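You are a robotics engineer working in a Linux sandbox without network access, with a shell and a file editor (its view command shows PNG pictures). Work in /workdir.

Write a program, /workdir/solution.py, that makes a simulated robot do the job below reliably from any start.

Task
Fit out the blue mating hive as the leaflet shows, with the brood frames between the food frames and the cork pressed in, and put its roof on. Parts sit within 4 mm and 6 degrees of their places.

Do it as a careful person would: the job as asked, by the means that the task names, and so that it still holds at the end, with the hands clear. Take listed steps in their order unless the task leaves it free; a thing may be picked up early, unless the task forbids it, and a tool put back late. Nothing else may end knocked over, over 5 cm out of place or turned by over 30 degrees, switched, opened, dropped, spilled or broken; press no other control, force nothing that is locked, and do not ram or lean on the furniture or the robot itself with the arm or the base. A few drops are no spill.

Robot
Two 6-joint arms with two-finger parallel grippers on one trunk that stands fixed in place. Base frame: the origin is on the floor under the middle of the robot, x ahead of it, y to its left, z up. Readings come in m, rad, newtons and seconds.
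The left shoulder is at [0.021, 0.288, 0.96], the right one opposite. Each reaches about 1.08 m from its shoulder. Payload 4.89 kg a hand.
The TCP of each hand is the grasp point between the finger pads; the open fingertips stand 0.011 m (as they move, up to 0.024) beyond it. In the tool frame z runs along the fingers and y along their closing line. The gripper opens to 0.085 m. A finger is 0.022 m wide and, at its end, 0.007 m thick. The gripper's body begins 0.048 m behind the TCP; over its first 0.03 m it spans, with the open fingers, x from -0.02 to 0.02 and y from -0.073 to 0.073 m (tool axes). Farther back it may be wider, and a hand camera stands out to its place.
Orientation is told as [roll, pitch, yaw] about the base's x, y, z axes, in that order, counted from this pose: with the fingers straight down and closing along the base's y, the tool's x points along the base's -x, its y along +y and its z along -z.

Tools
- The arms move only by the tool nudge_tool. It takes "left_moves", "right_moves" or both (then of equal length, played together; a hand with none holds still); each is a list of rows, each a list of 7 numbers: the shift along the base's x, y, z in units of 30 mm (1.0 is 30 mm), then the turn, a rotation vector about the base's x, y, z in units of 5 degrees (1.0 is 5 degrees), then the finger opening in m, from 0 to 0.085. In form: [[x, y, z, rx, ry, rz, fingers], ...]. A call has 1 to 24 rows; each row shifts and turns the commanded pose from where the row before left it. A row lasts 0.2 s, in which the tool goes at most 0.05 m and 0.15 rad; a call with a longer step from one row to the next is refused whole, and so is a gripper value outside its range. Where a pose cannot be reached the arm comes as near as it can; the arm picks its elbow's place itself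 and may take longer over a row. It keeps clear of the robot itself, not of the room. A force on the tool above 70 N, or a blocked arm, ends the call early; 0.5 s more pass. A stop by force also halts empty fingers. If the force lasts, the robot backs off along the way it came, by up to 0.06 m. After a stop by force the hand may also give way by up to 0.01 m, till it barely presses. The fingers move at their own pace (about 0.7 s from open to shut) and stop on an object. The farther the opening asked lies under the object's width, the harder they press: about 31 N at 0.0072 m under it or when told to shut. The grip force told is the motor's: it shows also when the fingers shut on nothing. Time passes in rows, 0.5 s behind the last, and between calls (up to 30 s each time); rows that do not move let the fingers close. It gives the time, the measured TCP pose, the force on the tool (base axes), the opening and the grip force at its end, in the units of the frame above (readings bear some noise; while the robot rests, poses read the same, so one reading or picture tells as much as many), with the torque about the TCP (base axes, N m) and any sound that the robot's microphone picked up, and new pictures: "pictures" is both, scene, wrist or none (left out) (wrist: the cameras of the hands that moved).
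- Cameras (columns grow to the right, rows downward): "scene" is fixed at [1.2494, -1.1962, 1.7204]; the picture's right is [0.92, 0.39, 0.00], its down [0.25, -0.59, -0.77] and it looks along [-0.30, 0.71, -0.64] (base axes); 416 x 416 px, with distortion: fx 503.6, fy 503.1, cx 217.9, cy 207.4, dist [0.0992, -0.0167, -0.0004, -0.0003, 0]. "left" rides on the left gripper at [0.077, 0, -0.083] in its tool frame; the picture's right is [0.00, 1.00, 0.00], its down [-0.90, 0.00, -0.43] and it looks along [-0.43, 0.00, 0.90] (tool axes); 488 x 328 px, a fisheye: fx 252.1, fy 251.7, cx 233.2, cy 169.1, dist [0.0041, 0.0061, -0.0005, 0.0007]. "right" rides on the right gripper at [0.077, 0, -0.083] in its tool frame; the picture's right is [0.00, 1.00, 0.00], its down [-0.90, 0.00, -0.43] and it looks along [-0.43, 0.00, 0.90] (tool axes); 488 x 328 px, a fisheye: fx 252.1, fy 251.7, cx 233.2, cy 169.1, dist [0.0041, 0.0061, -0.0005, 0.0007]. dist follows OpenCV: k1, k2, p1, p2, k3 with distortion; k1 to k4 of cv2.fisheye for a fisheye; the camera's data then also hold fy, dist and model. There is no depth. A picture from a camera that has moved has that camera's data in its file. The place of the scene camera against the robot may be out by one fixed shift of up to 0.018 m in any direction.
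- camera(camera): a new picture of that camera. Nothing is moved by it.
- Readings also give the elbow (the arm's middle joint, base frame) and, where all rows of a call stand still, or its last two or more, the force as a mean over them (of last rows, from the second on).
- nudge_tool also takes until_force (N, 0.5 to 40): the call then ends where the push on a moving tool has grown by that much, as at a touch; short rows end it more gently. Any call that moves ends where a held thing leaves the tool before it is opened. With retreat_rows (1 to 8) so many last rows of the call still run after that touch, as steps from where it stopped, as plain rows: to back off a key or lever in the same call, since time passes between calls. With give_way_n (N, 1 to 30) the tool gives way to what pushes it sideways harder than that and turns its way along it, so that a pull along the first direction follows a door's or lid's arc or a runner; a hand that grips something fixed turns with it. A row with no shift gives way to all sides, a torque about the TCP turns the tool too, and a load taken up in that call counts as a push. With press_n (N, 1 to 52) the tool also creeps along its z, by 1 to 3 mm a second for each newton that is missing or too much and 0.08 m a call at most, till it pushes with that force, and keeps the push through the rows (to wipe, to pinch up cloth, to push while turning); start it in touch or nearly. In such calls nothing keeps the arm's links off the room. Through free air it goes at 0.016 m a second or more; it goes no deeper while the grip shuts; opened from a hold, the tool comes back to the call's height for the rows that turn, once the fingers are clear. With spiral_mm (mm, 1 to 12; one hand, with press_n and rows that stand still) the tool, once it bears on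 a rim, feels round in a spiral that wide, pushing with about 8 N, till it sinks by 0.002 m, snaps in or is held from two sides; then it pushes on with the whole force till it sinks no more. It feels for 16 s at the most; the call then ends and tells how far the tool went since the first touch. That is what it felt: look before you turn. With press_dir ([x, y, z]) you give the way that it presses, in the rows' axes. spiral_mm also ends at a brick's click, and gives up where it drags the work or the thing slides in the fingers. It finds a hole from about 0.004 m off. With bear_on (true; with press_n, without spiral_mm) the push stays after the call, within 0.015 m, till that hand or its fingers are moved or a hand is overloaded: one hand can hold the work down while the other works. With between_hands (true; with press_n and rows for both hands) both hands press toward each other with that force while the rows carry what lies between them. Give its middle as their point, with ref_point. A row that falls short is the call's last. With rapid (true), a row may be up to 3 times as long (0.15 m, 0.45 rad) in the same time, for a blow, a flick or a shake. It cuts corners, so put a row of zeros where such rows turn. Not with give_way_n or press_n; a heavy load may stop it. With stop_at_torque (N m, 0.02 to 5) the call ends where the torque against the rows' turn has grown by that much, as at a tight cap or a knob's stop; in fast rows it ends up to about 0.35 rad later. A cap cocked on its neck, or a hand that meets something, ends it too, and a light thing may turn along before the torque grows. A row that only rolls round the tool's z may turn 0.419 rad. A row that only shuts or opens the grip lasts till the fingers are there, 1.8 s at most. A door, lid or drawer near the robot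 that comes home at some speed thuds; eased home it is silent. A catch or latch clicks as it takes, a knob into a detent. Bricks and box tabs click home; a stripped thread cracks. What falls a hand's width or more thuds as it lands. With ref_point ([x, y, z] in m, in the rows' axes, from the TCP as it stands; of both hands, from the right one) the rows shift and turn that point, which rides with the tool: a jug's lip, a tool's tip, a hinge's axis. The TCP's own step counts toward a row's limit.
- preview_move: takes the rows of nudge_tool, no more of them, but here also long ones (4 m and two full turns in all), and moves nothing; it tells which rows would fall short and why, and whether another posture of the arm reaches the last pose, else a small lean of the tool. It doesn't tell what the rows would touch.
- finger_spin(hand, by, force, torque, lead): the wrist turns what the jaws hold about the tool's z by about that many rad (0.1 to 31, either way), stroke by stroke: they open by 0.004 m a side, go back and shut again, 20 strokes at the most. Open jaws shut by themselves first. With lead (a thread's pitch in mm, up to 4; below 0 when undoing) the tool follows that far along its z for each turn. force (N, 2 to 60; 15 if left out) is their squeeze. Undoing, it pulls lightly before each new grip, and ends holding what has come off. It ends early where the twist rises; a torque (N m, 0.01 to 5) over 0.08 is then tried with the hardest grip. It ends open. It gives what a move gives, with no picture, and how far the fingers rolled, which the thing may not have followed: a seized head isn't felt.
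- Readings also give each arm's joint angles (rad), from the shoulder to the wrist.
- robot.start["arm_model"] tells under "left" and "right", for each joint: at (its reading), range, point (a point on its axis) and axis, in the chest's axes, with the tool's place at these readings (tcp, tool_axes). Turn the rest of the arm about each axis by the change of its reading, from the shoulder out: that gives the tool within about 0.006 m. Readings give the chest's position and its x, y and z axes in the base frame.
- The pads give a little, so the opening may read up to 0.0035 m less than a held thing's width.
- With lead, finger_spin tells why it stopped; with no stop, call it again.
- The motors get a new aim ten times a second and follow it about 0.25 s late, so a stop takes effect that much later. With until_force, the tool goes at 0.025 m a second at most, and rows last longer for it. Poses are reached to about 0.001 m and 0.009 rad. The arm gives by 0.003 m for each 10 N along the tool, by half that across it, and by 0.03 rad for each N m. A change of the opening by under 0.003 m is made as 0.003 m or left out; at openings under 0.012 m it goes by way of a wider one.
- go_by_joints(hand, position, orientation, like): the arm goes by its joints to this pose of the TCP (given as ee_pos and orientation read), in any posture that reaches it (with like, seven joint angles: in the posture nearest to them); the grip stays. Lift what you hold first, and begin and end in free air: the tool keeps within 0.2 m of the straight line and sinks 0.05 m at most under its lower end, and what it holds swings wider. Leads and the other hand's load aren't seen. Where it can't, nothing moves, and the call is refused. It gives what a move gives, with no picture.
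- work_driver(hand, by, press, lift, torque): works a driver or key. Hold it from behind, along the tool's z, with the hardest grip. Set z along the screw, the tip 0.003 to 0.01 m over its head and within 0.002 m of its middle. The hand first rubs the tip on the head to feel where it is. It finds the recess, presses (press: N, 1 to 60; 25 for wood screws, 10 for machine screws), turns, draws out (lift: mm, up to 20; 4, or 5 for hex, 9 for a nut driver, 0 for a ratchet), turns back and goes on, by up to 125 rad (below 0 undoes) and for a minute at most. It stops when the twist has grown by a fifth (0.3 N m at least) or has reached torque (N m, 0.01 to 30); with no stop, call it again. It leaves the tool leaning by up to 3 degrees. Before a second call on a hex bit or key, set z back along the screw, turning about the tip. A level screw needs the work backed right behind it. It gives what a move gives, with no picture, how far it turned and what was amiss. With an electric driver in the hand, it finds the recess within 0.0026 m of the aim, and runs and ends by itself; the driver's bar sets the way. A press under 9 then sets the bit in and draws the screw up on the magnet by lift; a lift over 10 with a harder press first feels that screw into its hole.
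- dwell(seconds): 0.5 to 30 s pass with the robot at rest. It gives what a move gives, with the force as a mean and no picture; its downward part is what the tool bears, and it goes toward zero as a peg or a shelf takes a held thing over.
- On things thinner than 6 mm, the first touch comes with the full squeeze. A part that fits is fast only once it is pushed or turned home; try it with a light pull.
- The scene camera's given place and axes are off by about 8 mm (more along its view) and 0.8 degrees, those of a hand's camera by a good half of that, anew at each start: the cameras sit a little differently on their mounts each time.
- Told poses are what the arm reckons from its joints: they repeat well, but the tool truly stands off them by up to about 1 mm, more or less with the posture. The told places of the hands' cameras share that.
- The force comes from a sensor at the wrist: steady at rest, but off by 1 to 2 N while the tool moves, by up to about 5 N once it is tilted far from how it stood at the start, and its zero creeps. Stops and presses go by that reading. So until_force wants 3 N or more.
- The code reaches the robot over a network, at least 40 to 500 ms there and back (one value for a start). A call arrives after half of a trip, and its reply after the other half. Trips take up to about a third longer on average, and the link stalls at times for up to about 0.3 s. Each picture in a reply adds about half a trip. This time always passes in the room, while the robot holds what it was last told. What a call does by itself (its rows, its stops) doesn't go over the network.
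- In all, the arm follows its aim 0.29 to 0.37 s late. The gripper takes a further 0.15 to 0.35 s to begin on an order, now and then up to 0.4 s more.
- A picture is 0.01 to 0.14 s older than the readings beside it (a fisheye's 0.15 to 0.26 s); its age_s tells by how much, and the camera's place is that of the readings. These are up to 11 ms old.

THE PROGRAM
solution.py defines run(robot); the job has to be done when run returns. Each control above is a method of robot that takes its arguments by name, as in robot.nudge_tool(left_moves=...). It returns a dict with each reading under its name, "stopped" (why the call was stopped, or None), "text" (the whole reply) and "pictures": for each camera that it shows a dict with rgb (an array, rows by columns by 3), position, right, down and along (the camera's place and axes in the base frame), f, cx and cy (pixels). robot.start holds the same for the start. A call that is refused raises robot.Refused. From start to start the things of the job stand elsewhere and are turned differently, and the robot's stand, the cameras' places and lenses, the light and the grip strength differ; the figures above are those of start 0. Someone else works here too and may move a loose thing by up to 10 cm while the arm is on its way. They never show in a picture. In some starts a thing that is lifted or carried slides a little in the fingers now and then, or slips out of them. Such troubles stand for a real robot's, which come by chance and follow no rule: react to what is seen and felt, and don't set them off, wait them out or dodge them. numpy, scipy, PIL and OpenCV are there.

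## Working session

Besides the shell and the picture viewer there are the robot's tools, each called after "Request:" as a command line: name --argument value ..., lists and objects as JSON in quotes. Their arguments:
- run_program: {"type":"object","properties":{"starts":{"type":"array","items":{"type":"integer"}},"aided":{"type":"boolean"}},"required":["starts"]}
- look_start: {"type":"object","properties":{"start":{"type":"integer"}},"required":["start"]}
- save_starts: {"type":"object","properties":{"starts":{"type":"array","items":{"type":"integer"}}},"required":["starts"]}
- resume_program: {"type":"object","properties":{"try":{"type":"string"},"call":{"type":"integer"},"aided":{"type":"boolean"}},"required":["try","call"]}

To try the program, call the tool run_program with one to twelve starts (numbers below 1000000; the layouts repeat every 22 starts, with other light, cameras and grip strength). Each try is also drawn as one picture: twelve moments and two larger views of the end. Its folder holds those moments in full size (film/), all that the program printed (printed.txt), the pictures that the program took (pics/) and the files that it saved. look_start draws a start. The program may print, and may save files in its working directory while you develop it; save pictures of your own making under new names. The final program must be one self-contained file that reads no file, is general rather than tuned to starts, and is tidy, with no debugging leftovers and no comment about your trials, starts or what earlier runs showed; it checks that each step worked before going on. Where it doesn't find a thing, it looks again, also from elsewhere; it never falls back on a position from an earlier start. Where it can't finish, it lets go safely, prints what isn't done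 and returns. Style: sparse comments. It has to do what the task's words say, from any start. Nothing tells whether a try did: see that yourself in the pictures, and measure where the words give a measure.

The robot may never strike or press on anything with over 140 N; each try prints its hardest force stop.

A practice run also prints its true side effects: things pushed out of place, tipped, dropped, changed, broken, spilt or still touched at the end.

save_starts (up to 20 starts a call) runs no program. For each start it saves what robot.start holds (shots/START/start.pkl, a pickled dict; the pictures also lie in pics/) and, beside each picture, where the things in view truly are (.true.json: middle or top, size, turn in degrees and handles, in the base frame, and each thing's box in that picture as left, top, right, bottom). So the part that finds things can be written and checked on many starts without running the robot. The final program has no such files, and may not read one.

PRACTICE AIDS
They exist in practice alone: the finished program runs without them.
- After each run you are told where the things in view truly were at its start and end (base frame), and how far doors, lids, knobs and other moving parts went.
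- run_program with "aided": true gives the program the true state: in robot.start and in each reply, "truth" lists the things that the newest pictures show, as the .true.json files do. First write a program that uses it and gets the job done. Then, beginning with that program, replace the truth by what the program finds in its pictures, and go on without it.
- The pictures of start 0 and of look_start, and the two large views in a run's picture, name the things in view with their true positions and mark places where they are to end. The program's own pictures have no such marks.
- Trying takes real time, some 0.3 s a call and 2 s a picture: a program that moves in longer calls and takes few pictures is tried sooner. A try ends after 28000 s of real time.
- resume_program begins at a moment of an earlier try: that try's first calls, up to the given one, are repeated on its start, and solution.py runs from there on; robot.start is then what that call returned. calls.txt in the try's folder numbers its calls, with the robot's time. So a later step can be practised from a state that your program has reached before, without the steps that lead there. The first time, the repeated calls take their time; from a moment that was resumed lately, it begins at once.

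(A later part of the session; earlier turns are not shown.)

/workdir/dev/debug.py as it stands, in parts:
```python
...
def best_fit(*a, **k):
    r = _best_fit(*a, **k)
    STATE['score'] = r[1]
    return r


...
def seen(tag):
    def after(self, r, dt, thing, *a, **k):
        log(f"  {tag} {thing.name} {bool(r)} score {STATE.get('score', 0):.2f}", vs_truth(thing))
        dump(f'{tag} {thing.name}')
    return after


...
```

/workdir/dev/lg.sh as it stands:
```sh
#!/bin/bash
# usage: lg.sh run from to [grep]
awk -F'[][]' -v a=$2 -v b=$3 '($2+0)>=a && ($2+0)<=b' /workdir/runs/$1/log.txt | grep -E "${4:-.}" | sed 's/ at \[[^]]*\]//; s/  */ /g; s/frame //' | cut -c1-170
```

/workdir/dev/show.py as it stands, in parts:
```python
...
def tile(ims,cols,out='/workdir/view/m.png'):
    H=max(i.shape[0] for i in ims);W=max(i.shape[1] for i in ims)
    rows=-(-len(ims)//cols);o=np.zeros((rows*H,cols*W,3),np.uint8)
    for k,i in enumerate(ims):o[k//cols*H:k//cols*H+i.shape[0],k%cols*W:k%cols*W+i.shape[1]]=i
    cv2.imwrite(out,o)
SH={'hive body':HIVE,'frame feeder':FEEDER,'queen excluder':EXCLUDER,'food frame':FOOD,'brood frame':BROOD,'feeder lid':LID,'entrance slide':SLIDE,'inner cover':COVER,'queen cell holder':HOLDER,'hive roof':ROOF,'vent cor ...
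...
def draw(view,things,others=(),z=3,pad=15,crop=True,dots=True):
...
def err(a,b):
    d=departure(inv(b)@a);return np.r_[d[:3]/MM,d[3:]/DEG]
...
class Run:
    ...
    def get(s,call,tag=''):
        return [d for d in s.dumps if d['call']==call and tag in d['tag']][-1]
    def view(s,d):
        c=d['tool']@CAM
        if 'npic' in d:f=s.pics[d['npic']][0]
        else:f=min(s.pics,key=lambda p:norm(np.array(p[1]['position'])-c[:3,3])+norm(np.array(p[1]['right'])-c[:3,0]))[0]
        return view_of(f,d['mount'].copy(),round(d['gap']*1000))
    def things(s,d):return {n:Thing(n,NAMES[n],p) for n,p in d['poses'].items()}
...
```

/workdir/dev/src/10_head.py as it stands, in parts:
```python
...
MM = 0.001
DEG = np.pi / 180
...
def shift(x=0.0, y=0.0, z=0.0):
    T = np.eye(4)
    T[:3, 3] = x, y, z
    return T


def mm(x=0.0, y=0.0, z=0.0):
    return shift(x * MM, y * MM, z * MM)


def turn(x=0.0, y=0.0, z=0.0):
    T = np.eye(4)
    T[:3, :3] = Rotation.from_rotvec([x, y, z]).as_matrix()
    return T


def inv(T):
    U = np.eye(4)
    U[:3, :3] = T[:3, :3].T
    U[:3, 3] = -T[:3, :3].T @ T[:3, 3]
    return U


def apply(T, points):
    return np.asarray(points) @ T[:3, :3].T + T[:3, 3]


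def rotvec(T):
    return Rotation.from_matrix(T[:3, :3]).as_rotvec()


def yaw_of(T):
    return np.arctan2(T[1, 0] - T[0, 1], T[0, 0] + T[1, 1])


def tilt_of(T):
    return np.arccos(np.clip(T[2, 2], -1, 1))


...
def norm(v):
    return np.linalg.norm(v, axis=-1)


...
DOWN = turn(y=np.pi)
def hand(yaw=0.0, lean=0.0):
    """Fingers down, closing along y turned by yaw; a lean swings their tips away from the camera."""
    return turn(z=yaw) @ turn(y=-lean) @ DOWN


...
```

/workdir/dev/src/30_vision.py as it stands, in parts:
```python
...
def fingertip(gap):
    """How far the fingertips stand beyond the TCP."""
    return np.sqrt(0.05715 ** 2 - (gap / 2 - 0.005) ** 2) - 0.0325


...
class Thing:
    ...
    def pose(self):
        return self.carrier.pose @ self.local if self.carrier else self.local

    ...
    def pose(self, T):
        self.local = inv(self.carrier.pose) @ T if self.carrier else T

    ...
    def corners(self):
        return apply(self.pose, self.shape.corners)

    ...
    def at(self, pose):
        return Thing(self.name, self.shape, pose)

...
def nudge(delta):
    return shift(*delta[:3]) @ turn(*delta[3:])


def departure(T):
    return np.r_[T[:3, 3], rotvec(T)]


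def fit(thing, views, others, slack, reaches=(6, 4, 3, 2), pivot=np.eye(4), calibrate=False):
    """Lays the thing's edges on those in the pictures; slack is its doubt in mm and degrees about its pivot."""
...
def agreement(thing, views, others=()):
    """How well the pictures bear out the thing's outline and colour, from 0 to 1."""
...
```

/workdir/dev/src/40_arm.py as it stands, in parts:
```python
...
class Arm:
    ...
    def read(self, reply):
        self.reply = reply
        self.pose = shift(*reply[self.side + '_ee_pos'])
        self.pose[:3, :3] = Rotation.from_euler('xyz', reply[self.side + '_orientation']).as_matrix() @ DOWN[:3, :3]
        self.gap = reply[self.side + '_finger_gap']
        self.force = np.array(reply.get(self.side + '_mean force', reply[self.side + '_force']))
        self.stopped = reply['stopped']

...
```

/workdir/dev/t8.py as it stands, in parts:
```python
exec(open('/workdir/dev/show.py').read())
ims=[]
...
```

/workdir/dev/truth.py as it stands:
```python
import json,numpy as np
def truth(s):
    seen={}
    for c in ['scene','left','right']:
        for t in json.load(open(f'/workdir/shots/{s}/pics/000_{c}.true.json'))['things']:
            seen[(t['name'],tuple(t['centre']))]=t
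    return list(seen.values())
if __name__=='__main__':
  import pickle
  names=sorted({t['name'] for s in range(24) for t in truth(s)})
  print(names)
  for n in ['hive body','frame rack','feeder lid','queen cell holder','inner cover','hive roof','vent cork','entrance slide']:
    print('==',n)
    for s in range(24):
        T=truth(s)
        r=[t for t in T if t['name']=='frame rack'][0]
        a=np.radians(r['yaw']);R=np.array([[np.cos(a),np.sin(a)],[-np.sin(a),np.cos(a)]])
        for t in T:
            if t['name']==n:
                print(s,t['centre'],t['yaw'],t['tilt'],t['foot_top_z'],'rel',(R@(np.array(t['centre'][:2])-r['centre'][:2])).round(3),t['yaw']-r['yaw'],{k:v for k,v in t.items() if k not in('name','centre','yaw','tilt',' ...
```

Request:
run_program --starts '[14,15,0,10]' --aided true

```text
start 14: the program ran to its end; ended at 432 s after 177 calls; force stops 0; side effects: hv cover is still touched; picture: runs/015_start14/film.png
truly, at the start (base frame, m): hive body middle [0.838, -0.313, 0.809], turned 67.0 degrees; frame feeder middle [0.721, -0.148, 0.813], turned -45.0 degrees; queen excluder middle [0.689, -0.116, 0.811], turned -45.0 degrees; food frame middle [0.581, -0.008, 0.814], turned -45.0 degrees; brood frame middle [0.636, -0.064, 0.814], turned -45.0 degrees; brood frame middle [0.664, -0.091, 0.814], turned -45.0 degrees; food frame middle [0.609, -0.036, 0.814], turned -45.0 degrees; feeder lid middle [0.631, -0.247, 0.764], turned 168.0 degrees; entrance slide middle [0.54, -0.165, 0.786], turned -45.0 degrees; inner cover middle [0.989, -0.639, 0.765], turned -45.0 degrees; queen cell holder middle [0.433, -0.103, 0.753], turned 36.0 degrees; hive roof middle [1.107, -0.522, 0.782], turned -45.0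 degrees; vent cork middle [0.509, -0.085, 0.762], turned -45.0 degrees; frame rack middle [0.615, -0.12, 0.795], turned -45.0 degrees
truly, at the end (base frame, m): hive body middle [0.837, -0.313, 0.809], turned 67.0 degrees; frame feeder middle [0.797, -0.372, 0.817], turned 67.0 degrees; queen excluder middle [0.808, -0.347, 0.815], turned 67.0 degrees; food frame middle [0.854, -0.242, 0.818], turned 67.0 degrees; brood frame middle [0.84, -0.27, 0.818], turned 67.0 degrees; brood frame middle [0.829, -0.299, 0.818], turned 67.0 degrees; food frame middle [0.817, -0.328, 0.818], turned 67.0 degrees; feeder lid middle [0.796, -0.372, 0.856], turned -113.0 degrees; entrance slide middle [0.888, -0.335, 0.788], turned 67.0 degrees; inner cover middle [0.987, -0.584, 0.921], turned -110.0 degrees; queen cell holder middle [0.433, -0.103, 0.753], turned 36.0 degrees; hive roof middle [1.107, -0.522, 0.782], turned -45.0 degrees; vent cork middle [0.509, -0.085, 0.762], turned -45.0 degrees; roof board middle [1.052, -0.577, 0.749], turned -45.0 degrees; leaflet middle [1.103, -0.187, 0.878], turned -46.0 degrees
EXC the arm did not get where it was sent

start 15: the program ran to its end; ended at 500 s after 270 calls; force stops 0; side effects: none; picture: runs/015_start15/film.png
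truly, at the start (base frame, m): hive body middle [0.817, -0.305, 0.809], turned -24.0 degrees; frame feeder middle [0.686, -0.184, 0.813], turned -45.0 degrees; queen excluder middle [0.653, -0.151, 0.811], turned -45.0 degrees; food frame middle [0.546, -0.044, 0.814], turned -45.0 degrees; brood frame middle [0.601, -0.099, 0.814], turned -45.0 degrees; brood frame middle [0.629, -0.126, 0.814], turned -45.0 degrees; food frame middle [0.573, -0.071, 0.814], turned -45.0 degrees; feeder lid middle [0.512, -0.29, 0.762], turned -39.0 degrees; entrance slide middle [0.504, -0.2, 0.786], turned -45.0 degrees; inner cover middle [0.889, -0.618, 0.765], turned -51.0 degrees; queen cell holder middle [0.422, -0.083, 0.761], turned -87.0 degrees; hive roof middle [1.018, -0.514, 0.782], turned -51.0 degrees; vent cork middle [0.474, -0.12, 0.762], turned -45.0 degrees; frame rack middle [0.58, -0.155, 0.795], turned -45.0 degrees
truly, at the end (base frame, m): hive body middle [0.816, -0.308, 0.809], turned -25.0 degrees; frame feeder middle [0.759, -0.265, 0.817], turned -25.0 degrees; queen excluder middle [0.783, -0.277, 0.815], turned -25.0 degrees; food frame middle [0.546, -0.044, 0.814], turned -45.0 degrees; brood frame middle [0.83, -0.301, 0.818], turned -25.0 degrees; brood frame middle [0.852, -0.31, 0.824], turned -26.0 degrees; food frame middle [0.573, -0.071, 0.814], turned -45.0 degrees; feeder lid middle [0.76, -0.266, 0.856], turned -25.0 degrees; entrance slide middle [0.793, -0.358, 0.788], turned -25.0 degrees; inner cover middle [0.889, -0.618, 0.765], turned -51.0 degrees; queen cell holder middle [0.422, -0.083, 0.761], turned -87.0 degrees; hive roof middle [1.018, -0.514, 0.782], turned -51.0 degrees; vent cork middle [0.474, -0.12, 0.762],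 turned -45.0 degrees; leaflet middle [1.082, -0.167, 0.878], turned -50.0 degrees; roof board middle [0.958, -0.563, 0.749], turned -51.0 degrees; frame rack middle [0.58, -0.155, 0.795], turned -45.0 degrees
EXC the second brood frame does not sit right

start 0: the program ran to its end; ended at 510 s after 214 calls; force stops 0; side effects: hv cell is still touched; picture: runs/015_start0/film.png
truly, at the start (base frame, m): hive body middle [0.867, -0.251, 0.809], turned 109.0 degrees; frame feeder middle [0.721, -0.078, 0.813], turned -45.0 degrees; queen excluder middle [0.689, -0.045, 0.811], turned -45.0 degrees; food frame middle [0.581, 0.062, 0.814], turned -45.0 degrees; brood frame middle [0.636, 0.007, 0.814], turned -45.0 degrees; brood frame middle [0.664, -0.02, 0.814], turned -45.0 degrees; food frame middle [0.609, 0.035, 0.814], turned -45.0 degrees; feeder lid middle [0.643, -0.207, 0.763], turned -22.0 degrees; entrance slide middle [0.54, -0.094, 0.786], turned -45.0 degrees; inner cover middle [0.978, -0.548, 0.765], turned -48.0 degrees; queen cell holder middle [0.45, -0.058, 0.769], turned -98.0 degrees; hive roof middle [1.101, -0.437, 0.782], turned -48.0 degrees; vent cork middle [0.509, -0.014, 0.762], turned -45.0 degrees; frame rack middle [0.615, -0.049, 0.795], turned -45.0 degrees
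truly, at the end (base frame, m): hive body middle [0.866, -0.251, 0.809], turned 109.0 degrees; frame feeder middle [0.876, -0.321, 0.817], turned 109.0 degrees; queen excluder middle [0.867, -0.296, 0.815], turned 109.0 degrees; food frame middle [0.83, -0.188, 0.818], turned 109.0 degrees; brood frame middle [0.84, -0.216, 0.818], turned 109.0 degrees; brood frame middle [0.851, -0.246, 0.818], turned 108.0 degrees; food frame middle [0.861, -0.276, 0.818], turned 109.0 degrees; feeder lid middle [0.876, -0.321, 0.856], turned -71.0 degrees; entrance slide middle [0.919, -0.233, 0.788], turned 109.0 degrees; inner cover middle [0.854, -0.256, 0.881], turned 109.0 degrees; queen cell holder middle [0.806, -0.213, 0.933], turned 11.0 degrees; hive roof middle [1.101, -0.437, 0.782], turned -48.0 degrees; vent cork middle [0.509, -0.014, 0.762], turned -45.0 degrees; frame rack middle [0.615, -0.049, 0.795], turned -45.0 degrees; leaflet middle [1.133, -0.074, 0.878], turned -27.0 degrees; roof board middle [1.044, -0.489, 0.749], turned -48.0 degrees
EXC the hive is not in sight

start 10: the program ran to its end; ended at 134 s after 64 calls; force stops 0; side effects: hv gate is still touched; picture: runs/015_start10/film.png
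truly, at the start (base frame, m): hive body middle [0.883, -0.209, 0.809], turned 34.0 degrees; frame feeder middle [0.721, -0.078, 0.813], turned -45.0 degrees; queen excluder middle [0.689, -0.045, 0.811], turned -45.0 degrees; food frame middle [0.581, 0.062, 0.814], turned -45.0 degrees; brood frame middle [0.636, 0.007, 0.814], turned -45.0 degrees; brood frame middle [0.664, -0.02, 0.814], turned -45.0 degrees; food frame middle [0.609, 0.035, 0.814], turned -45.0 degrees; feeder lid middle [0.581, -0.14, 0.764], turned -41.0 degrees; entrance slide middle [0.54, -0.094, 0.786], turned -45.0 degrees; inner cover middle [0.94, -0.515, 0.765], turned 140.0 degrees; queen cell holder middle [0.458, -0.037, 0.769], turned -49.0 degrees; hive roof middle [1.089, -0.35, 0.78], turned 163.0 degrees; vent cork middle [0.526, -0.011, 0.762], turned 20.0 degrees; frame rack middle [0.615, -0.049, 0.795], turned -45.0 degrees
truly, at the end (base frame, m): hive body middle [0.867, -0.182, 0.809], turned 35.0 degrees; frame feeder middle [0.721, -0.078, 0.813], turned -45.0 degrees; queen excluder middle [0.689, -0.045, 0.811], turned -45.0 degrees; food frame middle [0.581, 0.062, 0.814], turned -45.0 degrees; brood frame middle [0.636, 0.007, 0.814], turned -45.0 degrees; brood frame middle [0.664, -0.02, 0.814], turned -45.0 degrees; food frame middle [0.609, 0.035, 0.814], turned -45.0 degrees; feeder lid middle [0.581, -0.14, 0.764], turned -41.0 degrees; entrance slide middle [0.901, -0.229, 0.826], turned 35.0 degrees; inner cover middle [0.94, -0.515, 0.765], turned 140.0 degrees; queen cell holder middle [0.458, -0.037, 0.769], turned -49.0 degrees; hive roof middle [1.089, -0.35, 0.78], turned 163.0 degrees; vent cork middle [0.526, -0.011, 0.762], turned 20.0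 degrees; leaflet middle [1.082, 0.002, 0.878], turned -48.0 degrees; roof board middle [1.065, -0.479, 0.749], turned -43.0 degrees; frame rack middle [0.615, -0.049, 0.795], turned -45.0 degrees
EXC the entrance slide does not go in
```

```bash
cd /workdir; dev/lg.sh 015_start10 9 32 | grep -v '!' | head -24; echo; dev/lg.sh 015_start15 85 150 'hold|lower|SEAT|brood' | head -50
```

```text
[13] fetched entrance slide True gap 28.0
[14] hold score 0.72 gap 28.0 slip [ 0.8 -1.3 1.2] [ 1.8 -0.4 -0.1] yaw 33.6 tilt 5.4 | err [ 1. -1.6 2. ] dyaw -0.4 truetilt 4
[14] match hive True score 0.64 yaw 33.8 tilt 0.2 | err [ 0.2 -0.1 -0. ] dyaw -0.2 truetilt 0
[17] hold score 0.66 gap 28.0 slip [ 0.8 0.2 -2.6] [ 3.8 -0.2 -0.1] yaw 34.0 tilt 6.2 | err [ 1.3 -0.9 -1.7] dyaw 0.0 truetilt 3
[17] match hive True score 0.66 yaw 33.9 tilt 0.1 | err [ 0.1 0.4 -0.6] dyaw -0.1 truetilt 0
[19] lower stopped True part-seat [-0.5 0.2 31.5] force [0.4 0. 0.9]
[21] hold score 0.65 gap 28.0 slip [ 0.8 0.2 -1.5] [ 4.1 -0.3 -0.1] yaw 33.4 tilt 4.4 | err [ 1.4 -1.1 -1.1] dyaw 0.4 truetilt 1
[21] match hive True score 0.64 yaw 33.7 tilt 0.1 | err [ 1.1 1. -0.8] dyaw -0.3 truetilt 0
[26] lower stopped True part-seat [ 0.8 0.5 32.8] force [0. 0.4 1. ]
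[28] hold score 0.65 gap 28.0 slip [ 0.6 -0.4 -1.7] [ 4.1 -0.3 -0. ] yaw 33.9 tilt 3.7 | err [ 1.5 -2.1 -1.1] dyaw -0.1 truetilt 0
[28] match hive True score 0.62 yaw 34.1 tilt 0.1 | err [ 0.2 0.3 -0.8] dyaw 0.1 truetilt 0
[31] lower stopped True part-seat [ 1.5 1.1 33. ] force [ 0.4 -0.5 1. ]

[85] lower stopped True part-seat [-1. -0.1 25.6] force [0.3 1.1 1.2]
[87] hold score 0.38 gap 29.9 slip [-2.5 -0.2 -2.4] [-0.3 6.9 -0.2] yaw -24.0 tilt 0.4 | err [-5.5 2.9 -4. ] dyaw -1.0 truetilt 7
[89] lower stopped True part-seat [0.5 1.1 2.9] force [-0.6 0.3 0.8]
[92] SEATED queen excluder [2.4 1.4] [0.6 0.9 2.1]
[93] match first brood True score 0.51 yaw -45.5 tilt 0.4 | err [-0.4 -1.5 -1.5] dyaw -0.5 truetilt 0
[93] plan first brood w 30 grasp yaw 180 lean 0 tip [-0. 0. 11.] seat yaw 0 0.1s
[94] match first brood True score 0.54 yaw -45.7 tilt 0.6 | err [-0. -1.3 -1.3] dyaw -0.7 truetilt 0
[94] match first brood True score 0.53 yaw -45.8 tilt 0.8 | err [ 0.2 -1.4 -1.1] dyaw -0.8 truetilt 0
[99] fetched first brood True gap 29.9
[100] hold score 0.39 gap 29.9 slip [-2.8 -0.1 -2.4] [-0.2 0.2 0. ] yaw -24.4 tilt 0.2 | err [-2.2 0.8 -3.6] dyaw -0.4 truetilt 1
[103] hold score 0.27 gap 29.9 slip [-3.2 0.1 -2.2] [-0.1 0.5 -0.1] yaw -24.5 tilt 0.6 | err [-1.6 1.7 -4.1] dyaw -0.5 truetilt 0
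[105] lower stopped True part-seat [ 0.1 -0.1 24.4] force [0.3 1.1 0.3]
[107] hold score 0.26 gap 29.9 slip [-4.5 0.2 -4. ] [-0. 0.1 -0.4] yaw -24.9 tilt 0.5 | err [-2.3 2.3 -5.6] dyaw -0.9 truetilt 2
[109] lower stopped True part-seat [-0.4 0.1 23.1] force [0.2 0.5 0.2]
[111] hold score 0.26 gap 29.9 slip [-4.7 0.3 -4.6] [-0. 0. -0.5] yaw -24.5 tilt 0.4 | err [-2.4 2.1 -6.9] dyaw -0.5 truetilt 1
[113] lower stopped True part-seat [ 1.9 -0.1 22.6] force [0.4 1.2 0.2]
[115] hold score 0.28 gap 29.9 slip [-4.4 0.2 -3.4] [-0.1 0.4 -0.5] yaw -24.5 tilt 0.5 | err [-2.5 1.8 -5.4] dyaw -0.5 truetilt 1
[117] lower stopped True part-seat [-1.1 0.1 23.1] force [0. 1.5 0.6]
[119] hold score 0.26 gap 29.9 slip [-5.1 0.4 -4.3] [-0. 0.4 -0.7] yaw -24.2 tilt 0.2 | err [-3.6 2.7 -5.6] dyaw -1.2 truetilt 1
[122] lower stopped True part-seat [-1. 1.1 0.5] force [-0.8 1. 0.6]
[125] match first brood True score 0.25 yaw -24.6 tilt 0.1 | err [-0.6 -2.1 -0.5] dyaw -0.6 truetilt 0
[125] SEATED first brood [0.8 0.2] [ 0.6 -0.5 -0.3]
[126] match second brood True score 0.59 yaw -45.5 tilt 1.6 | err [-2.3 -1.2 -3.7] dyaw -0.5 truetilt 0
[126] plan second brood w 30 grasp yaw 0 lean 0 tip [ 0. 0. 11.] seat yaw 0 0.1s
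[128] match second brood True score 0.51 yaw -44.9 tilt 0.7 | err [-0.3 -1.9 -1.5] dyaw 0.1 truetilt 0
[128] match second brood True score 0.50 yaw -45.1 tilt 1.6 | err [-0.7 -1.3 -1.2] dyaw -0.1 truetilt 0
[133] fetched second brood True gap 29.9
[134] hold score 0.63 gap 29.9 slip [ 2.6 0.5 -3.8] [ 0.2 -0.6 0.2] yaw -24.2 tilt 0.6 | err [ 4.2 -1. -4.4] dyaw -0.2 truetilt 1
[137] hold score 0.47 gap 29.9 slip [ 1.4 0. -2.7] [-0.1 1.4 0. ] yaw -24.9 tilt 1.9 | err [ 1.4 -0.4 -4. ] dyaw 0.1 truetilt 1
[139] lower stopped True part-seat [-0. 0.5 25.8] force [-0.6 0.8 -0.4]
[141] hold score 0.46 gap 29.9 slip [ 2.1 0.2 -2.5] [ 0. -3.2 0.4] yaw -24.0 tilt 4.3 | err [ 4.5 -1. -3.8] dyaw -0.0 truetilt 3
[143] lower stopped True part-seat [ 0.4 0.6 24.7] force [-0.1 0.9 0.2]
[145] hold score 0.47 gap 29.9 slip [ 2.6 0.3 -3.9] [ 0.1 -1.8 0.4] yaw -24.7 tilt 1.1 | err [ 4.6 -0.4 -5.1] dyaw 0.3 truetilt 2
[147] lower stopped True part-seat [ 1.4 0.3 23.5] force [0.3 1.5 0.1]
[149] hold score 0.45 gap 29.9 slip [ 2.3 0.1 -3.1] [-0.1 -1.4 0.4] yaw -24.7 tilt 0.4 | err [ 3.8 -1.1 -4.3] dyaw 0.3 truetilt 2
```

```bash
cd /workdir; dev/lg.sh 015_start0 175 214 | head -40; dev/lg.sh 015_start14 165 177
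```

```text
[175] hold score 0.45 gap 29.9 slip [-0.2 0.1 -1.2] [ 0. 0.3 -0.3] yaw 108.6 tilt 2.8 | err [ 0.7 -1.3 -1.2] dyaw -0.4 truetilt 3
[175] match hive True score 0.50 yaw 108.7 tilt 0.1 | err [ 0.9 -3.2 -0.8] dyaw -0.3 truetilt 0
[178] ! stopped in row 1 touch [-1. 2.1 0.8] [ 831.2 -190.6 883.3] []
[178] lower stopped True part-seat [0.6 0.4 5. ] force [-1. 2.1 0.8]
[180] hold score 0.46 gap 29.9 slip [-0.5 0.4 -0.1] [ 0.3 -1.8 -0.2] yaw 108.6 tilt 2.3 | err [ 0. -1. 0.3] dyaw -0.4 truetilt 0
[180] match hive True score 0.40 yaw 108.6 tilt 0.0 | err [ 0.3 -3.7 0.3] dyaw -0.4 truetilt 0
[183] ! stopped in row 5 touch [-0.1 0. 0.9] [ 830.4 -188.7 878.1] []
[183] lower stopped True part-seat [ 1. 0.1 -0. ] force [-0.1 0. 0.9]
[186] match hive True score 0.53 yaw 108.6 tilt 0.0 | err [ 0.3 -3.5 0.5] dyaw -0.4 truetilt 0
[186] match second food True score 0.43 yaw 108.6 tilt 0.3 | err [ 0.6 -2.9 1. ] dyaw -0.4 truetilt 0
[186] SEATED second food [0.9 0.3] [0.4 0.7 0.5]
[187] match inner cover True score 0.62 yaw -48.1 tilt 1.2 | err [ 0.9 -3.6 1.7] dyaw -0.1 truetilt 0
[187] plan inner cover w 14 grasp yaw 180 lean 5 tip [ 0.4 -0. 13. ] seat yaw 0 0.2s
[188] match inner cover True score 0.60 yaw -48.0 tilt 0.6 | err [ 0.5 -3.5 0.9] dyaw 0.0 truetilt 0
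[188] match inner cover True score 0.60 yaw -48.0 tilt 0.5 | err [ 1. -3.3 0.9] dyaw -0.0 truetilt 0
[193] fetched inner cover True gap 13.9
[196] hold score 0.54 gap 13.9 slip [-1.1 0.7 -0.3] [ 0.5 0. -0.1] yaw 108.6 tilt 0.7 | err [ 0.1 -1.7 -0.6] dyaw -0.4 truetilt 1
[196] match hive True score 0.51 yaw 108.5 tilt 0.1 | err [ 1.5 -2.8 0.3] dyaw -0.5 truetilt 0
[199] hold score 0.39 gap 13.9 slip [-1.1 0.5 -0.2] [0.3 0.1 0. ] yaw 108.6 tilt 0.4 | err [ 0.2 -1.9 0.2] dyaw -0.4 truetilt 0
[202] ! stopped in row 9 touch [-1.1 -0.1 0.8] [ 855.4 -258.1 907.5] []
[202] lower stopped True part-seat [ 0.4 0. -3.5] force [-1.1 -0.1 0.8]
[205] match hive False score 0.08 yaw 108.5 tilt 0.1 | err [ 1.5 -2.8 0.3] dyaw -0.5 truetilt 0
[205] match inner cover True score 0.49 yaw 108.3 tilt 0.1 | err [ 1.5 -1.4 1.3] dyaw -0.7 truetilt 0
[206] match hive False score 0.05 yaw 108.5 tilt 0.1 | err [ 1.5 -2.8 0.3] dyaw -0.5 truetilt 0
[206] match inner cover True score 0.53 yaw 108.3 tilt 0.2 | err [ 1.4 -1.5 0.9] dyaw -0.7 truetilt 0
[206] NOT SEATED inner cover [3.9 0.3] [ 0.2 -0.3 -3.9]
[207] match queen cell holder True score 0.74 yaw -0.0 tilt 0.5 | err [ 1.2 -0.8 -4.3] dyaw -82.0 truetilt 0
[207] plan queen cell holder w 20 grasp yaw 30 lean 0 tip [0. 0. 2.] seat yaw 0 0.2s
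[208] match queen cell holder True score 0.70 yaw -0.0 tilt 0.7 | err [ 0.8 -1.4 -3. ] dyaw -82.0 truetilt 0
[208] match queen cell holder True score 0.72 yaw -0.0 tilt 0.9 | err [ 0.6 -1.5 -2.7] dyaw -82.0 truetilt 0
[213] fetched queen cell holder True gap 20.0
[214] hold score 0.59 gap 20.0 slip [ 2.7 2.3 -2.7] [ 0.8 -1.1 -0. ] yaw 108.5 tilt 1.5 | err [-2.3 1.3 -5.6] dyaw -82.5 truetilt 2
[214] match hive False score 0.00 yaw 108.5 tilt 0.1 | err [ 1.5 -2.8 0.3] dyaw -0.5 truetilt 0
[214] match hive False score 0.02 yaw 108.5 tilt 0.1 | err [ 1.5 -2.8 0.3] dyaw -0.5 truetilt 0
[214] ^locate 0.4s
[214] Traceback (most recent call last):
[214] cpu 44.582776539
[166] match hive True score 0.56 yaw 66.7 tilt 0.0 | err [-0.2 -0.1 -0.6] dyaw -0.3 truetilt 0
[166] match second food True score 0.51 yaw 66.9 tilt 0.9 | err [-0. 0.1 -0.1] dyaw -0.1 truetilt 0
[166] SEATED second food [0.9 0.9] [ 0.5 -0.6 0.5]
[167] match inner cover True score 0.63 yaw -45.5 tilt 1.0 | err [0.7 1.3 1.2] dyaw -0.5 truetilt 0
[167] plan inner cover w 14 grasp yaw 180 lean 15 tip [ 0.8 -0. 15.1] seat yaw 0 0.2s
[168] match inner cover True score 0.66 yaw -45.4 tilt 0.5 | err [0.6 0.7 0. ] dyaw -0.4 truetilt 0
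[168] match inner cover True score 0.63 yaw -45.5 tilt 0.6 | err [0.9 1.2 0.3] dyaw -0.5 truetilt 0
[173] fetched inner cover True gap 14.0
[175] ! None [-0.4 0.7 -1.8] [ 985.6 -580.2 946.2] ['right hand out of reach, approached as far as the arm can: row 20 (row 20: joint 3 at its end (1 is at the shoulder);
[176] ! None [ 0. 0.9 -2.2] [ 984.5 -578.2 946.4] ['right hand out of reach, approached as far as the arm can: row 1 (row 1: joint 3 at its end (1 is at the shoulder); sh
[177] ! None [ 0. 1. -1.4] [ 983.7 -577.2 946.1] ['right hand out of reach, approached as far as the arm can: row 1 (row 1: joint 3 at its end (1 is at the shoulder); sho
[177] Traceback (most recent call last):
[177] cpu 39.243728587
```

```bash
cd /workdir; grep mount runs/01[45]_start15/log.txt | cut -c1-150; dev/lg.sh 015_start15 100 119 'hive'; cat > dev/z.py <<'E'
exec(open('/workdir/dev/show.py').read())
# z.py run:call:names:x0,x1,y0,y1:zoom ...
ims=[]
for a in sys.argv[2:]:
    pat,call,names,bx,z=a.split(':');z=int(z);x0,x1,y0,y1=map(int,bx.split(','))
    r=Run(pat);d=r.get(int(call));T=r.things(d);v=r.view(d)
    ts=[t for n,t in T.items() if any(k in n for k in names.split(','))]+[v.hands[0]]*('hand' in names)
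    v.rgb=255*(v.rgb/255)**.7
    im=draw(v,ts,list(T.values()),z=z,crop=False)[y0*z:y1*z,x0*z:x1*z].copy();cv2.putText(im,call,(3,14),0,.5,(0,255,0),1);ims.append(im)
tile(ims,int(sys.argv[1]))
E
python3 dev/z.py 1 "015_start15:103:first brood,hive,hand:100,380,135,260:5" "015_start15:111:first brood,hive,hand:100,380,135,260:5"
```

```text
runs/014_start15/log.txt:[5] mount [-2.4 -2.8 -4.  -0.1 -0.2  0.2] at [ 817 -307  809] yaw -24.4 tilt 0.1 | err [-0.4 -2.4 -0.1] dyaw -0.4 truetilt 0
runs/015_start15/log.txt:[5] mount [-2.3 -2.9 -4.  -0.1 -0.2  0.2] at [ 817 -307  809] yaw -24.5 tilt 0.1 | err [-0.4 -2.3 -0.2] dyaw -0.5 truetilt 0
[100] match hive True score 0.69 yaw -24.5 tilt 0.0 | err [-0.4 -2.1 -0.2] dyaw -0.5 truetilt 0
[103] match hive True score 0.63 yaw -24.4 tilt 0.1 | err [-0.2 -1.9 -0.2] dyaw -0.4 truetilt 0
[107] match hive True score 0.61 yaw -24.4 tilt 0.0 | err [-0.1 -2.3 -0.1] dyaw -0.4 truetilt 0
[111] match hive True score 0.61 yaw -24.3 tilt 0.1 | err [-0.1 -2.1 -0.3] dyaw -0.3 truetilt 0
[115] match hive True score 0.61 yaw -24.4 tilt 0.1 | err [-0. -2.2 0.1] dyaw -0.4 truetilt 0
[119] match hive True score 0.62 yaw -24.5 tilt 0.1 | err [-0.2 -1.9 0. ] dyaw -0.5 truetilt 0
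```

View /workdir/view/m.png

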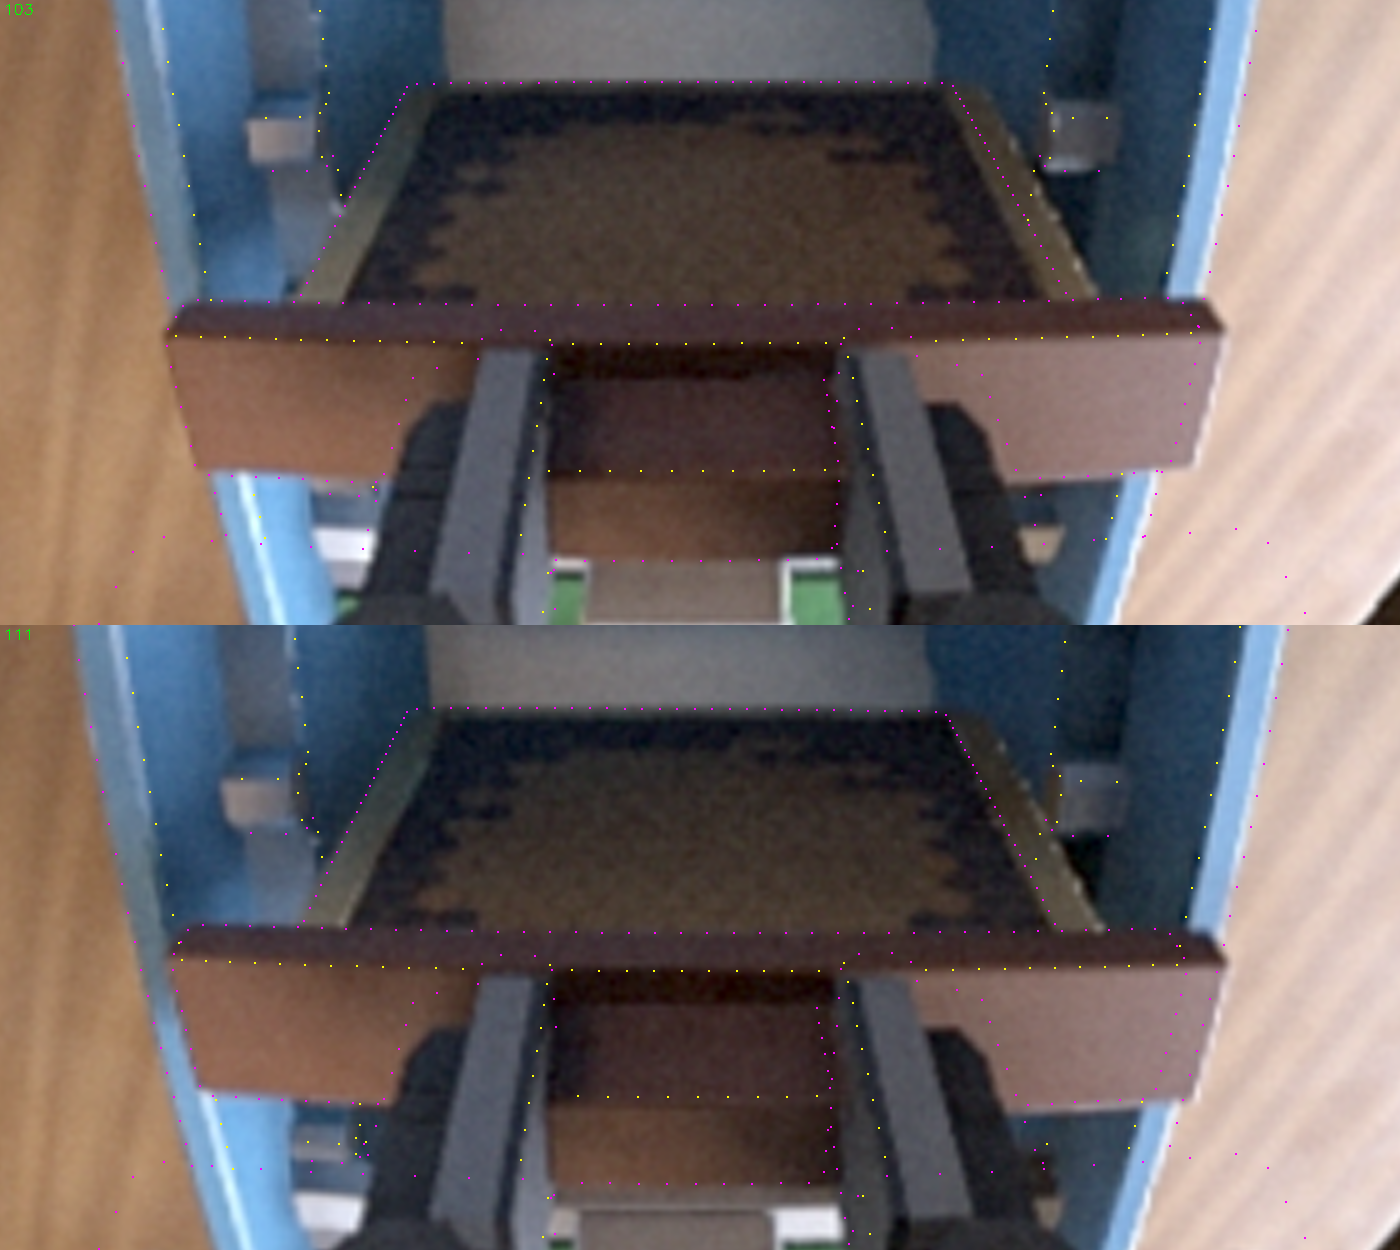

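```bash
cd /workdir; cat > dev/t8.py <<'E'
exec(open('/workdir/dev/show.py').read())
np.set_printoptions(precision=1,suppress=True,linewidth=200,formatter={'float':lambda x:'%5.1f'%x})
for pat in sys.argv[1:]:
    r=Run(pat);last=None;print(pat,departure(r.dumps[0]['mount'])*[1000,1000,1000,57,57,57])
    for d in r.dumps:
        if not d['tag'].startswith('hold') or d['held']==last or not('frame' in d['held'] or 'excl' in d['held']):continue
        last=d['held'];T=r.things(d);v=r.view(d);t=T[last];O=[o for o in T.values() if o is not t]
        flip=turn(z=np.pi*(abs(yaw_of(inv(t.pose)@d['tool']@DOWN))>1.5))
        t=t.at(t.pose@flip)
        nominal=d['tool']@inv(mm(0,0,17)@hand()@shift(z=.006-fingertip(.03)))
        p,s=best_fit(t,[nominal@mm(0,y,0)@turn(x=a*DEG) for y in(-1,1) for a in (-1,1)],[v],O,(3,3,3,2,2,2))
        tr=[x for x in d['truth'][{'que':'queen excluder'}.get(last[:3],'brood frame' if 'brood' in last else 'food frame')]]
        x=min(tr,key=lambda x:norm(np.array(x['centre'])-t.corners.mean(0)))
        print(' ',d['call'],last[:12].ljust(12),'%.2f'%s,err(p@mm(0,0,14),nominal@mm(0,0,14)),'tool tilt',rotvec(inv(turn(z=yaw_of(nominal)))@nominal)[:2]/DEG,'est tilt %.1f true'%(tilt_of(p)/DEG),x['tilt'])
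E
python3 dev/t8.py 014_start15 015_start15 015_start0 015_start14 014_start10
```

```text
014_start15 [ -2.4  -2.8  -4.0  -0.1  -0.2   0.2]
  66 queen exclud 0.37 [  3.8   2.1  -2.5  -0.3   2.7   0.1] tool tilt [  0.5   0.1] est tilt 2.9 true 1
  83 first brood  0.43 [  0.7   0.6   0.3   1.1  -0.5   0.3] tool tilt [ -0.1  -0.1] est tilt 1.2 true 1
  100 second brood 0.46 [ -1.6   0.5   2.0  -0.2   1.1  -0.1] tool tilt [  0.0   0.3] est tilt 1.4 true 2
  118 first food f 0.56 [  2.9   0.5  -1.5   0.6   0.8  -0.0] tool tilt [  0.3   0.0] est tilt 1.2 true 1
015_start15 [ -2.3  -2.9  -4.0  -0.1  -0.2   0.2]
  68 queen exclud 0.47 [  0.8   0.1  -0.5   1.2   0.2   0.9] tool tilt [ -0.1  -0.2] est tilt 1.1 true 0
  100 first brood  0.42 [  0.5   0.9   1.0   1.0  -0.5   0.5] tool tilt [ -0.0   0.1] est tilt 1.0 true 1
  134 second brood 0.64 [ -1.4  -2.0   2.3  -0.2  -1.3  -0.1] tool tilt [  0.0   0.0] est tilt 1.3 true 1
015_start0 [  4.7  -0.7   1.0   0.4   0.4   0.2]
  72 queen exclud 0.58 [  2.7  -1.0  -3.4   1.2   0.7   0.4] tool tilt [ -0.1   0.2] est tilt 1.3 true 1
  98 first brood  0.52 [  1.0  -0.1   0.8  -0.0   1.1  -0.4] tool tilt [  0.3  -0.1] est tilt 1.0 true 1
  119 second brood 0.56 [ -0.2   0.8   0.0  -0.9  -1.2  -0.3] tool tilt [ -0.4   0.2] est tilt 1.7 true 1
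  147 first food f 0.53 [  1.6  -1.1   0.2   1.0   1.0   0.6] tool tilt [ -0.2  -0.2] est tilt 1.2 true 1
  167 second food  0.56 [ -0.4   1.5   0.4  -0.2   0.7  -0.6] tool tilt [  0.2  -0.3] est tilt 0.4 true 1
015_start14 [ -0.8   1.0  -9.1  -0.0   0.1   0.5]
  68 queen exclud 0.49 [  1.4  -0.1  -5.1  -0.5   1.4  -0.3] tool tilt [ -0.1  -0.0] est tilt 1.6 true 1
  88 first brood  0.33 [ -2.1   1.5  -1.6  -0.9   1.0  -0.7] tool tilt [  0.1  -0.1] est tilt 1.2 true 1
  105 second brood 0.57 [  3.3  -0.4  -4.7   2.1   1.6   1.4] tool tilt [ -0.1   0.4] est tilt 2.8 true 2
  135 first food f 0.47 [  0.8   0.3  -0.3   0.8   1.2   0.6] tool tilt [ -0.2  -0.3] est tilt 1.1 true 1
  152 second food  0.42 [  0.2  -0.7   1.0  -0.9   1.3  -0.1] tool tilt [ -0.3   0.1] est tilt 1.9 true 2
014_start10 [  6.7  -1.4  -4.0   0.1   0.2  -0.2]
  68 queen exclud 0.45 [  0.9   0.5  -3.5   1.4   0.1   0.3] tool tilt [  0.1   0.1] est tilt 1.5 true 2
  85 first brood  0.56 [ -1.9  -1.5   3.9   0.2  -0.2   0.6] tool tilt [ -0.1   0.0] est tilt 0.2 true 0
  102 second brood 0.34 [  1.9   0.5  -1.1   1.1  -1.2   0.5] tool tilt [  0.0   5.2] est tilt 4.2 true 2
  120 first food f 0.45 [ -0.2  -0.7   1.1   0.3   0.8   0.2] tool tilt [  0.3  -0.0] est tilt 1.0 true 1
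  138 second food  0.28 [  1.9   0.1   0.2   1.2   1.2   1.0] tool tilt [  0.6  10.3] est tilt 11.7 true 2
```

```bash
cd /workdir; cat > dev/ev.py <<'E'
exec(open('/workdir/dev/show.py').read())
np.set_printoptions(precision=1,suppress=True,linewidth=200,formatter={'float':lambda x:'%5.1f'%x})
TRUE={v:k for k,v in SH.items()}
def centre(t):return apply(t.pose,(t.shape.corners.max(0)+t.shape.corners.min(0))/2)
def terr(t,d):
    x=min(d['truth'][TRUE[t.shape]],key=lambda x:norm(np.array(x['centre'])-centre(t)))
    return centre(t)-x['centre'],x
def cases(pats,test):
    for pat in pats:
        for dr in sorted(glob.glob(f'/workdir/runs/{pat}')):
            if not glob.glob(dr+'/dumps.pkl'):continue
            r=Run(dr.split('/')[-1]);seen=set()
            for d in r.dumps:
                if test(d) and (d['npic'],d['tag']) not in seen:
                    seen.add((d['npic'],d['tag']));yield dr.split('/')[-1],r,d
E
cat > dev/t8.py <<'E'
exec(open('/workdir/dev/ev.py').read())
rng=np.random.default_rng(0)
for key in sys.argv[1].split(','):
  E=[]
  for name,r,d in cases(['01[45]*'],lambda d:d['tag'].startswith('hold') and key in d['held']):
    T=r.things(d);v=r.view(d);t=T[d['held']];O=[o for o in T.values() if o is not t]
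    eh,_=terr(T['hive'],d);e,x=terr(t,d)
    if x['tilt']>3 or len(E)>45:continue
    start=shift(*(eh-e))@t.pose@nudge(rng.normal(size=6)*np.r_[1.2,.8,1.2,0,0,0]*MM)
    pv=mm(0,0,14)
    f=fit(t.at(start),[v],O,(2,1,2,1,2,.7),pivot=pv)
    e=(terr(f,d)[0]-eh)*1000@(d['tool']@DOWN)[:3,:3];E.append(e)
    if abs(e).max()>2.2 and len(sys.argv)>2:print(' ',name,d['call'],d['held'],e,'%.2f'%agreement(f,[v],O),'tilt %.1f'%(tilt_of(f.pose)/DEG),x['tilt'])
  E=np.array(E);print(key,len(E),'mean',E.mean(0),'sd',E.std(0),'max',abs(E).max(0))
E
python3 dev/t8.py brood,food,excl,lid,slide v
```

```text
  014_start14 88 first brood frame [ -0.6  -0.4   2.4] 0.29 tilt 0.5 0
  014_start14 108 second brood frame [ -1.0  -0.2   2.4] 0.24 tilt 2.1 2
  015_start15 119 first brood frame [  2.3  -0.9  -0.4] 0.28 tilt 0.9 1
  015_start15 159 second brood frame [  2.6   0.4  -0.2] 0.31 tilt 0.8 3
brood 46 mean [  0.1  -0.1   0.3] sd [  1.0   0.6   1.0] max [  2.6   1.9   2.4]
  014_start14 121 first food frame [ -0.3  -0.5   2.2] 0.34 tilt 0.3 1
food 24 mean [ -0.5  -0.1   0.4] sd [  0.7   0.6   0.8] max [  1.8   1.7   2.2]
  015_start15 71 queen excluder [ -2.7  -0.8  -0.7] 0.24 tilt 8.1 0
excl 15 mean [  0.4  -0.2  -0.5] sd [  1.1   0.7   0.6] max [  2.7   1.5   1.1]
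lid 31 mean [ -0.1  -0.1   0.4] sd [  0.9   0.5   1.0] max [  2.1   1.0   2.0]
  015_start10 17 entrance slide [ -0.6  -0.3   2.9] 0.52 tilt 6.4 3
slide 17 mean [ -0.2   0.1   0.2] sd [  0.9   0.5   1.0] max [  1.9   1.0   2.9]
```

```bash
cd /workdir; python3 dev/z.py 3 "015_start10:17:slide,hive:190,290,130,250:5" "015_start0:208:holder:190,290,110,230:5" "015_start0:214:holder:190,290,160,280:5" "015_start15:17:slide,hive:190,290,130,250:5"  "015_start0:207:holder:195,255,140,212:8" "015_start14:17:slide,hive:190,290,130,250:5"; python3 dev/dims.py 015_start0,015_start14,014_start0 cover,holder; python3 dev/dims.py 015_start0,015_start14,014_start0,015_start10,015_start15 slide,excluder,brood,food
```

```text
Traceback (most recent call last):
  File "/workdir/dev/dims.py", line 46, in <module>
    for n in todo:dims([n],R,fixed=FX[n],maxd=.35 if n in('hive','roof','cover') else .25)
                  ~~~~^^^^^^^^^^^^^^^^^^^^^^^^^^^^^^^^^^^^^^^^^^^^^^^^^^^^^^^^^^^^^^^^^^^^
  File "/workdir/dev/dims.py", line 23, in dims
    for place,st,sl,E in items:
        ^^^^^^^^^^^^^
ValueError: too many values to unpack (expected 4)
Traceback (most recent call last):
  File "/workdir/dev/dims.py", line 46, in <module>
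    for n in todo:dims([n],R,fixed=FX[n],maxd=.35 if n in('hive','roof','cover') else .25)
                  ~~~~^^^^^^^^^^^^^^^^^^^^^^^^^^^^^^^^^^^^^^^^^^^^^^^^^^^^^^^^^^^^^^^^^^^^
  File "/workdir/dev/dims.py", line 23, in dims
    for place,st,sl,E in items:
        ^^^^^^^^^^^^^
ValueError: too many values to unpack (expected 4)
```

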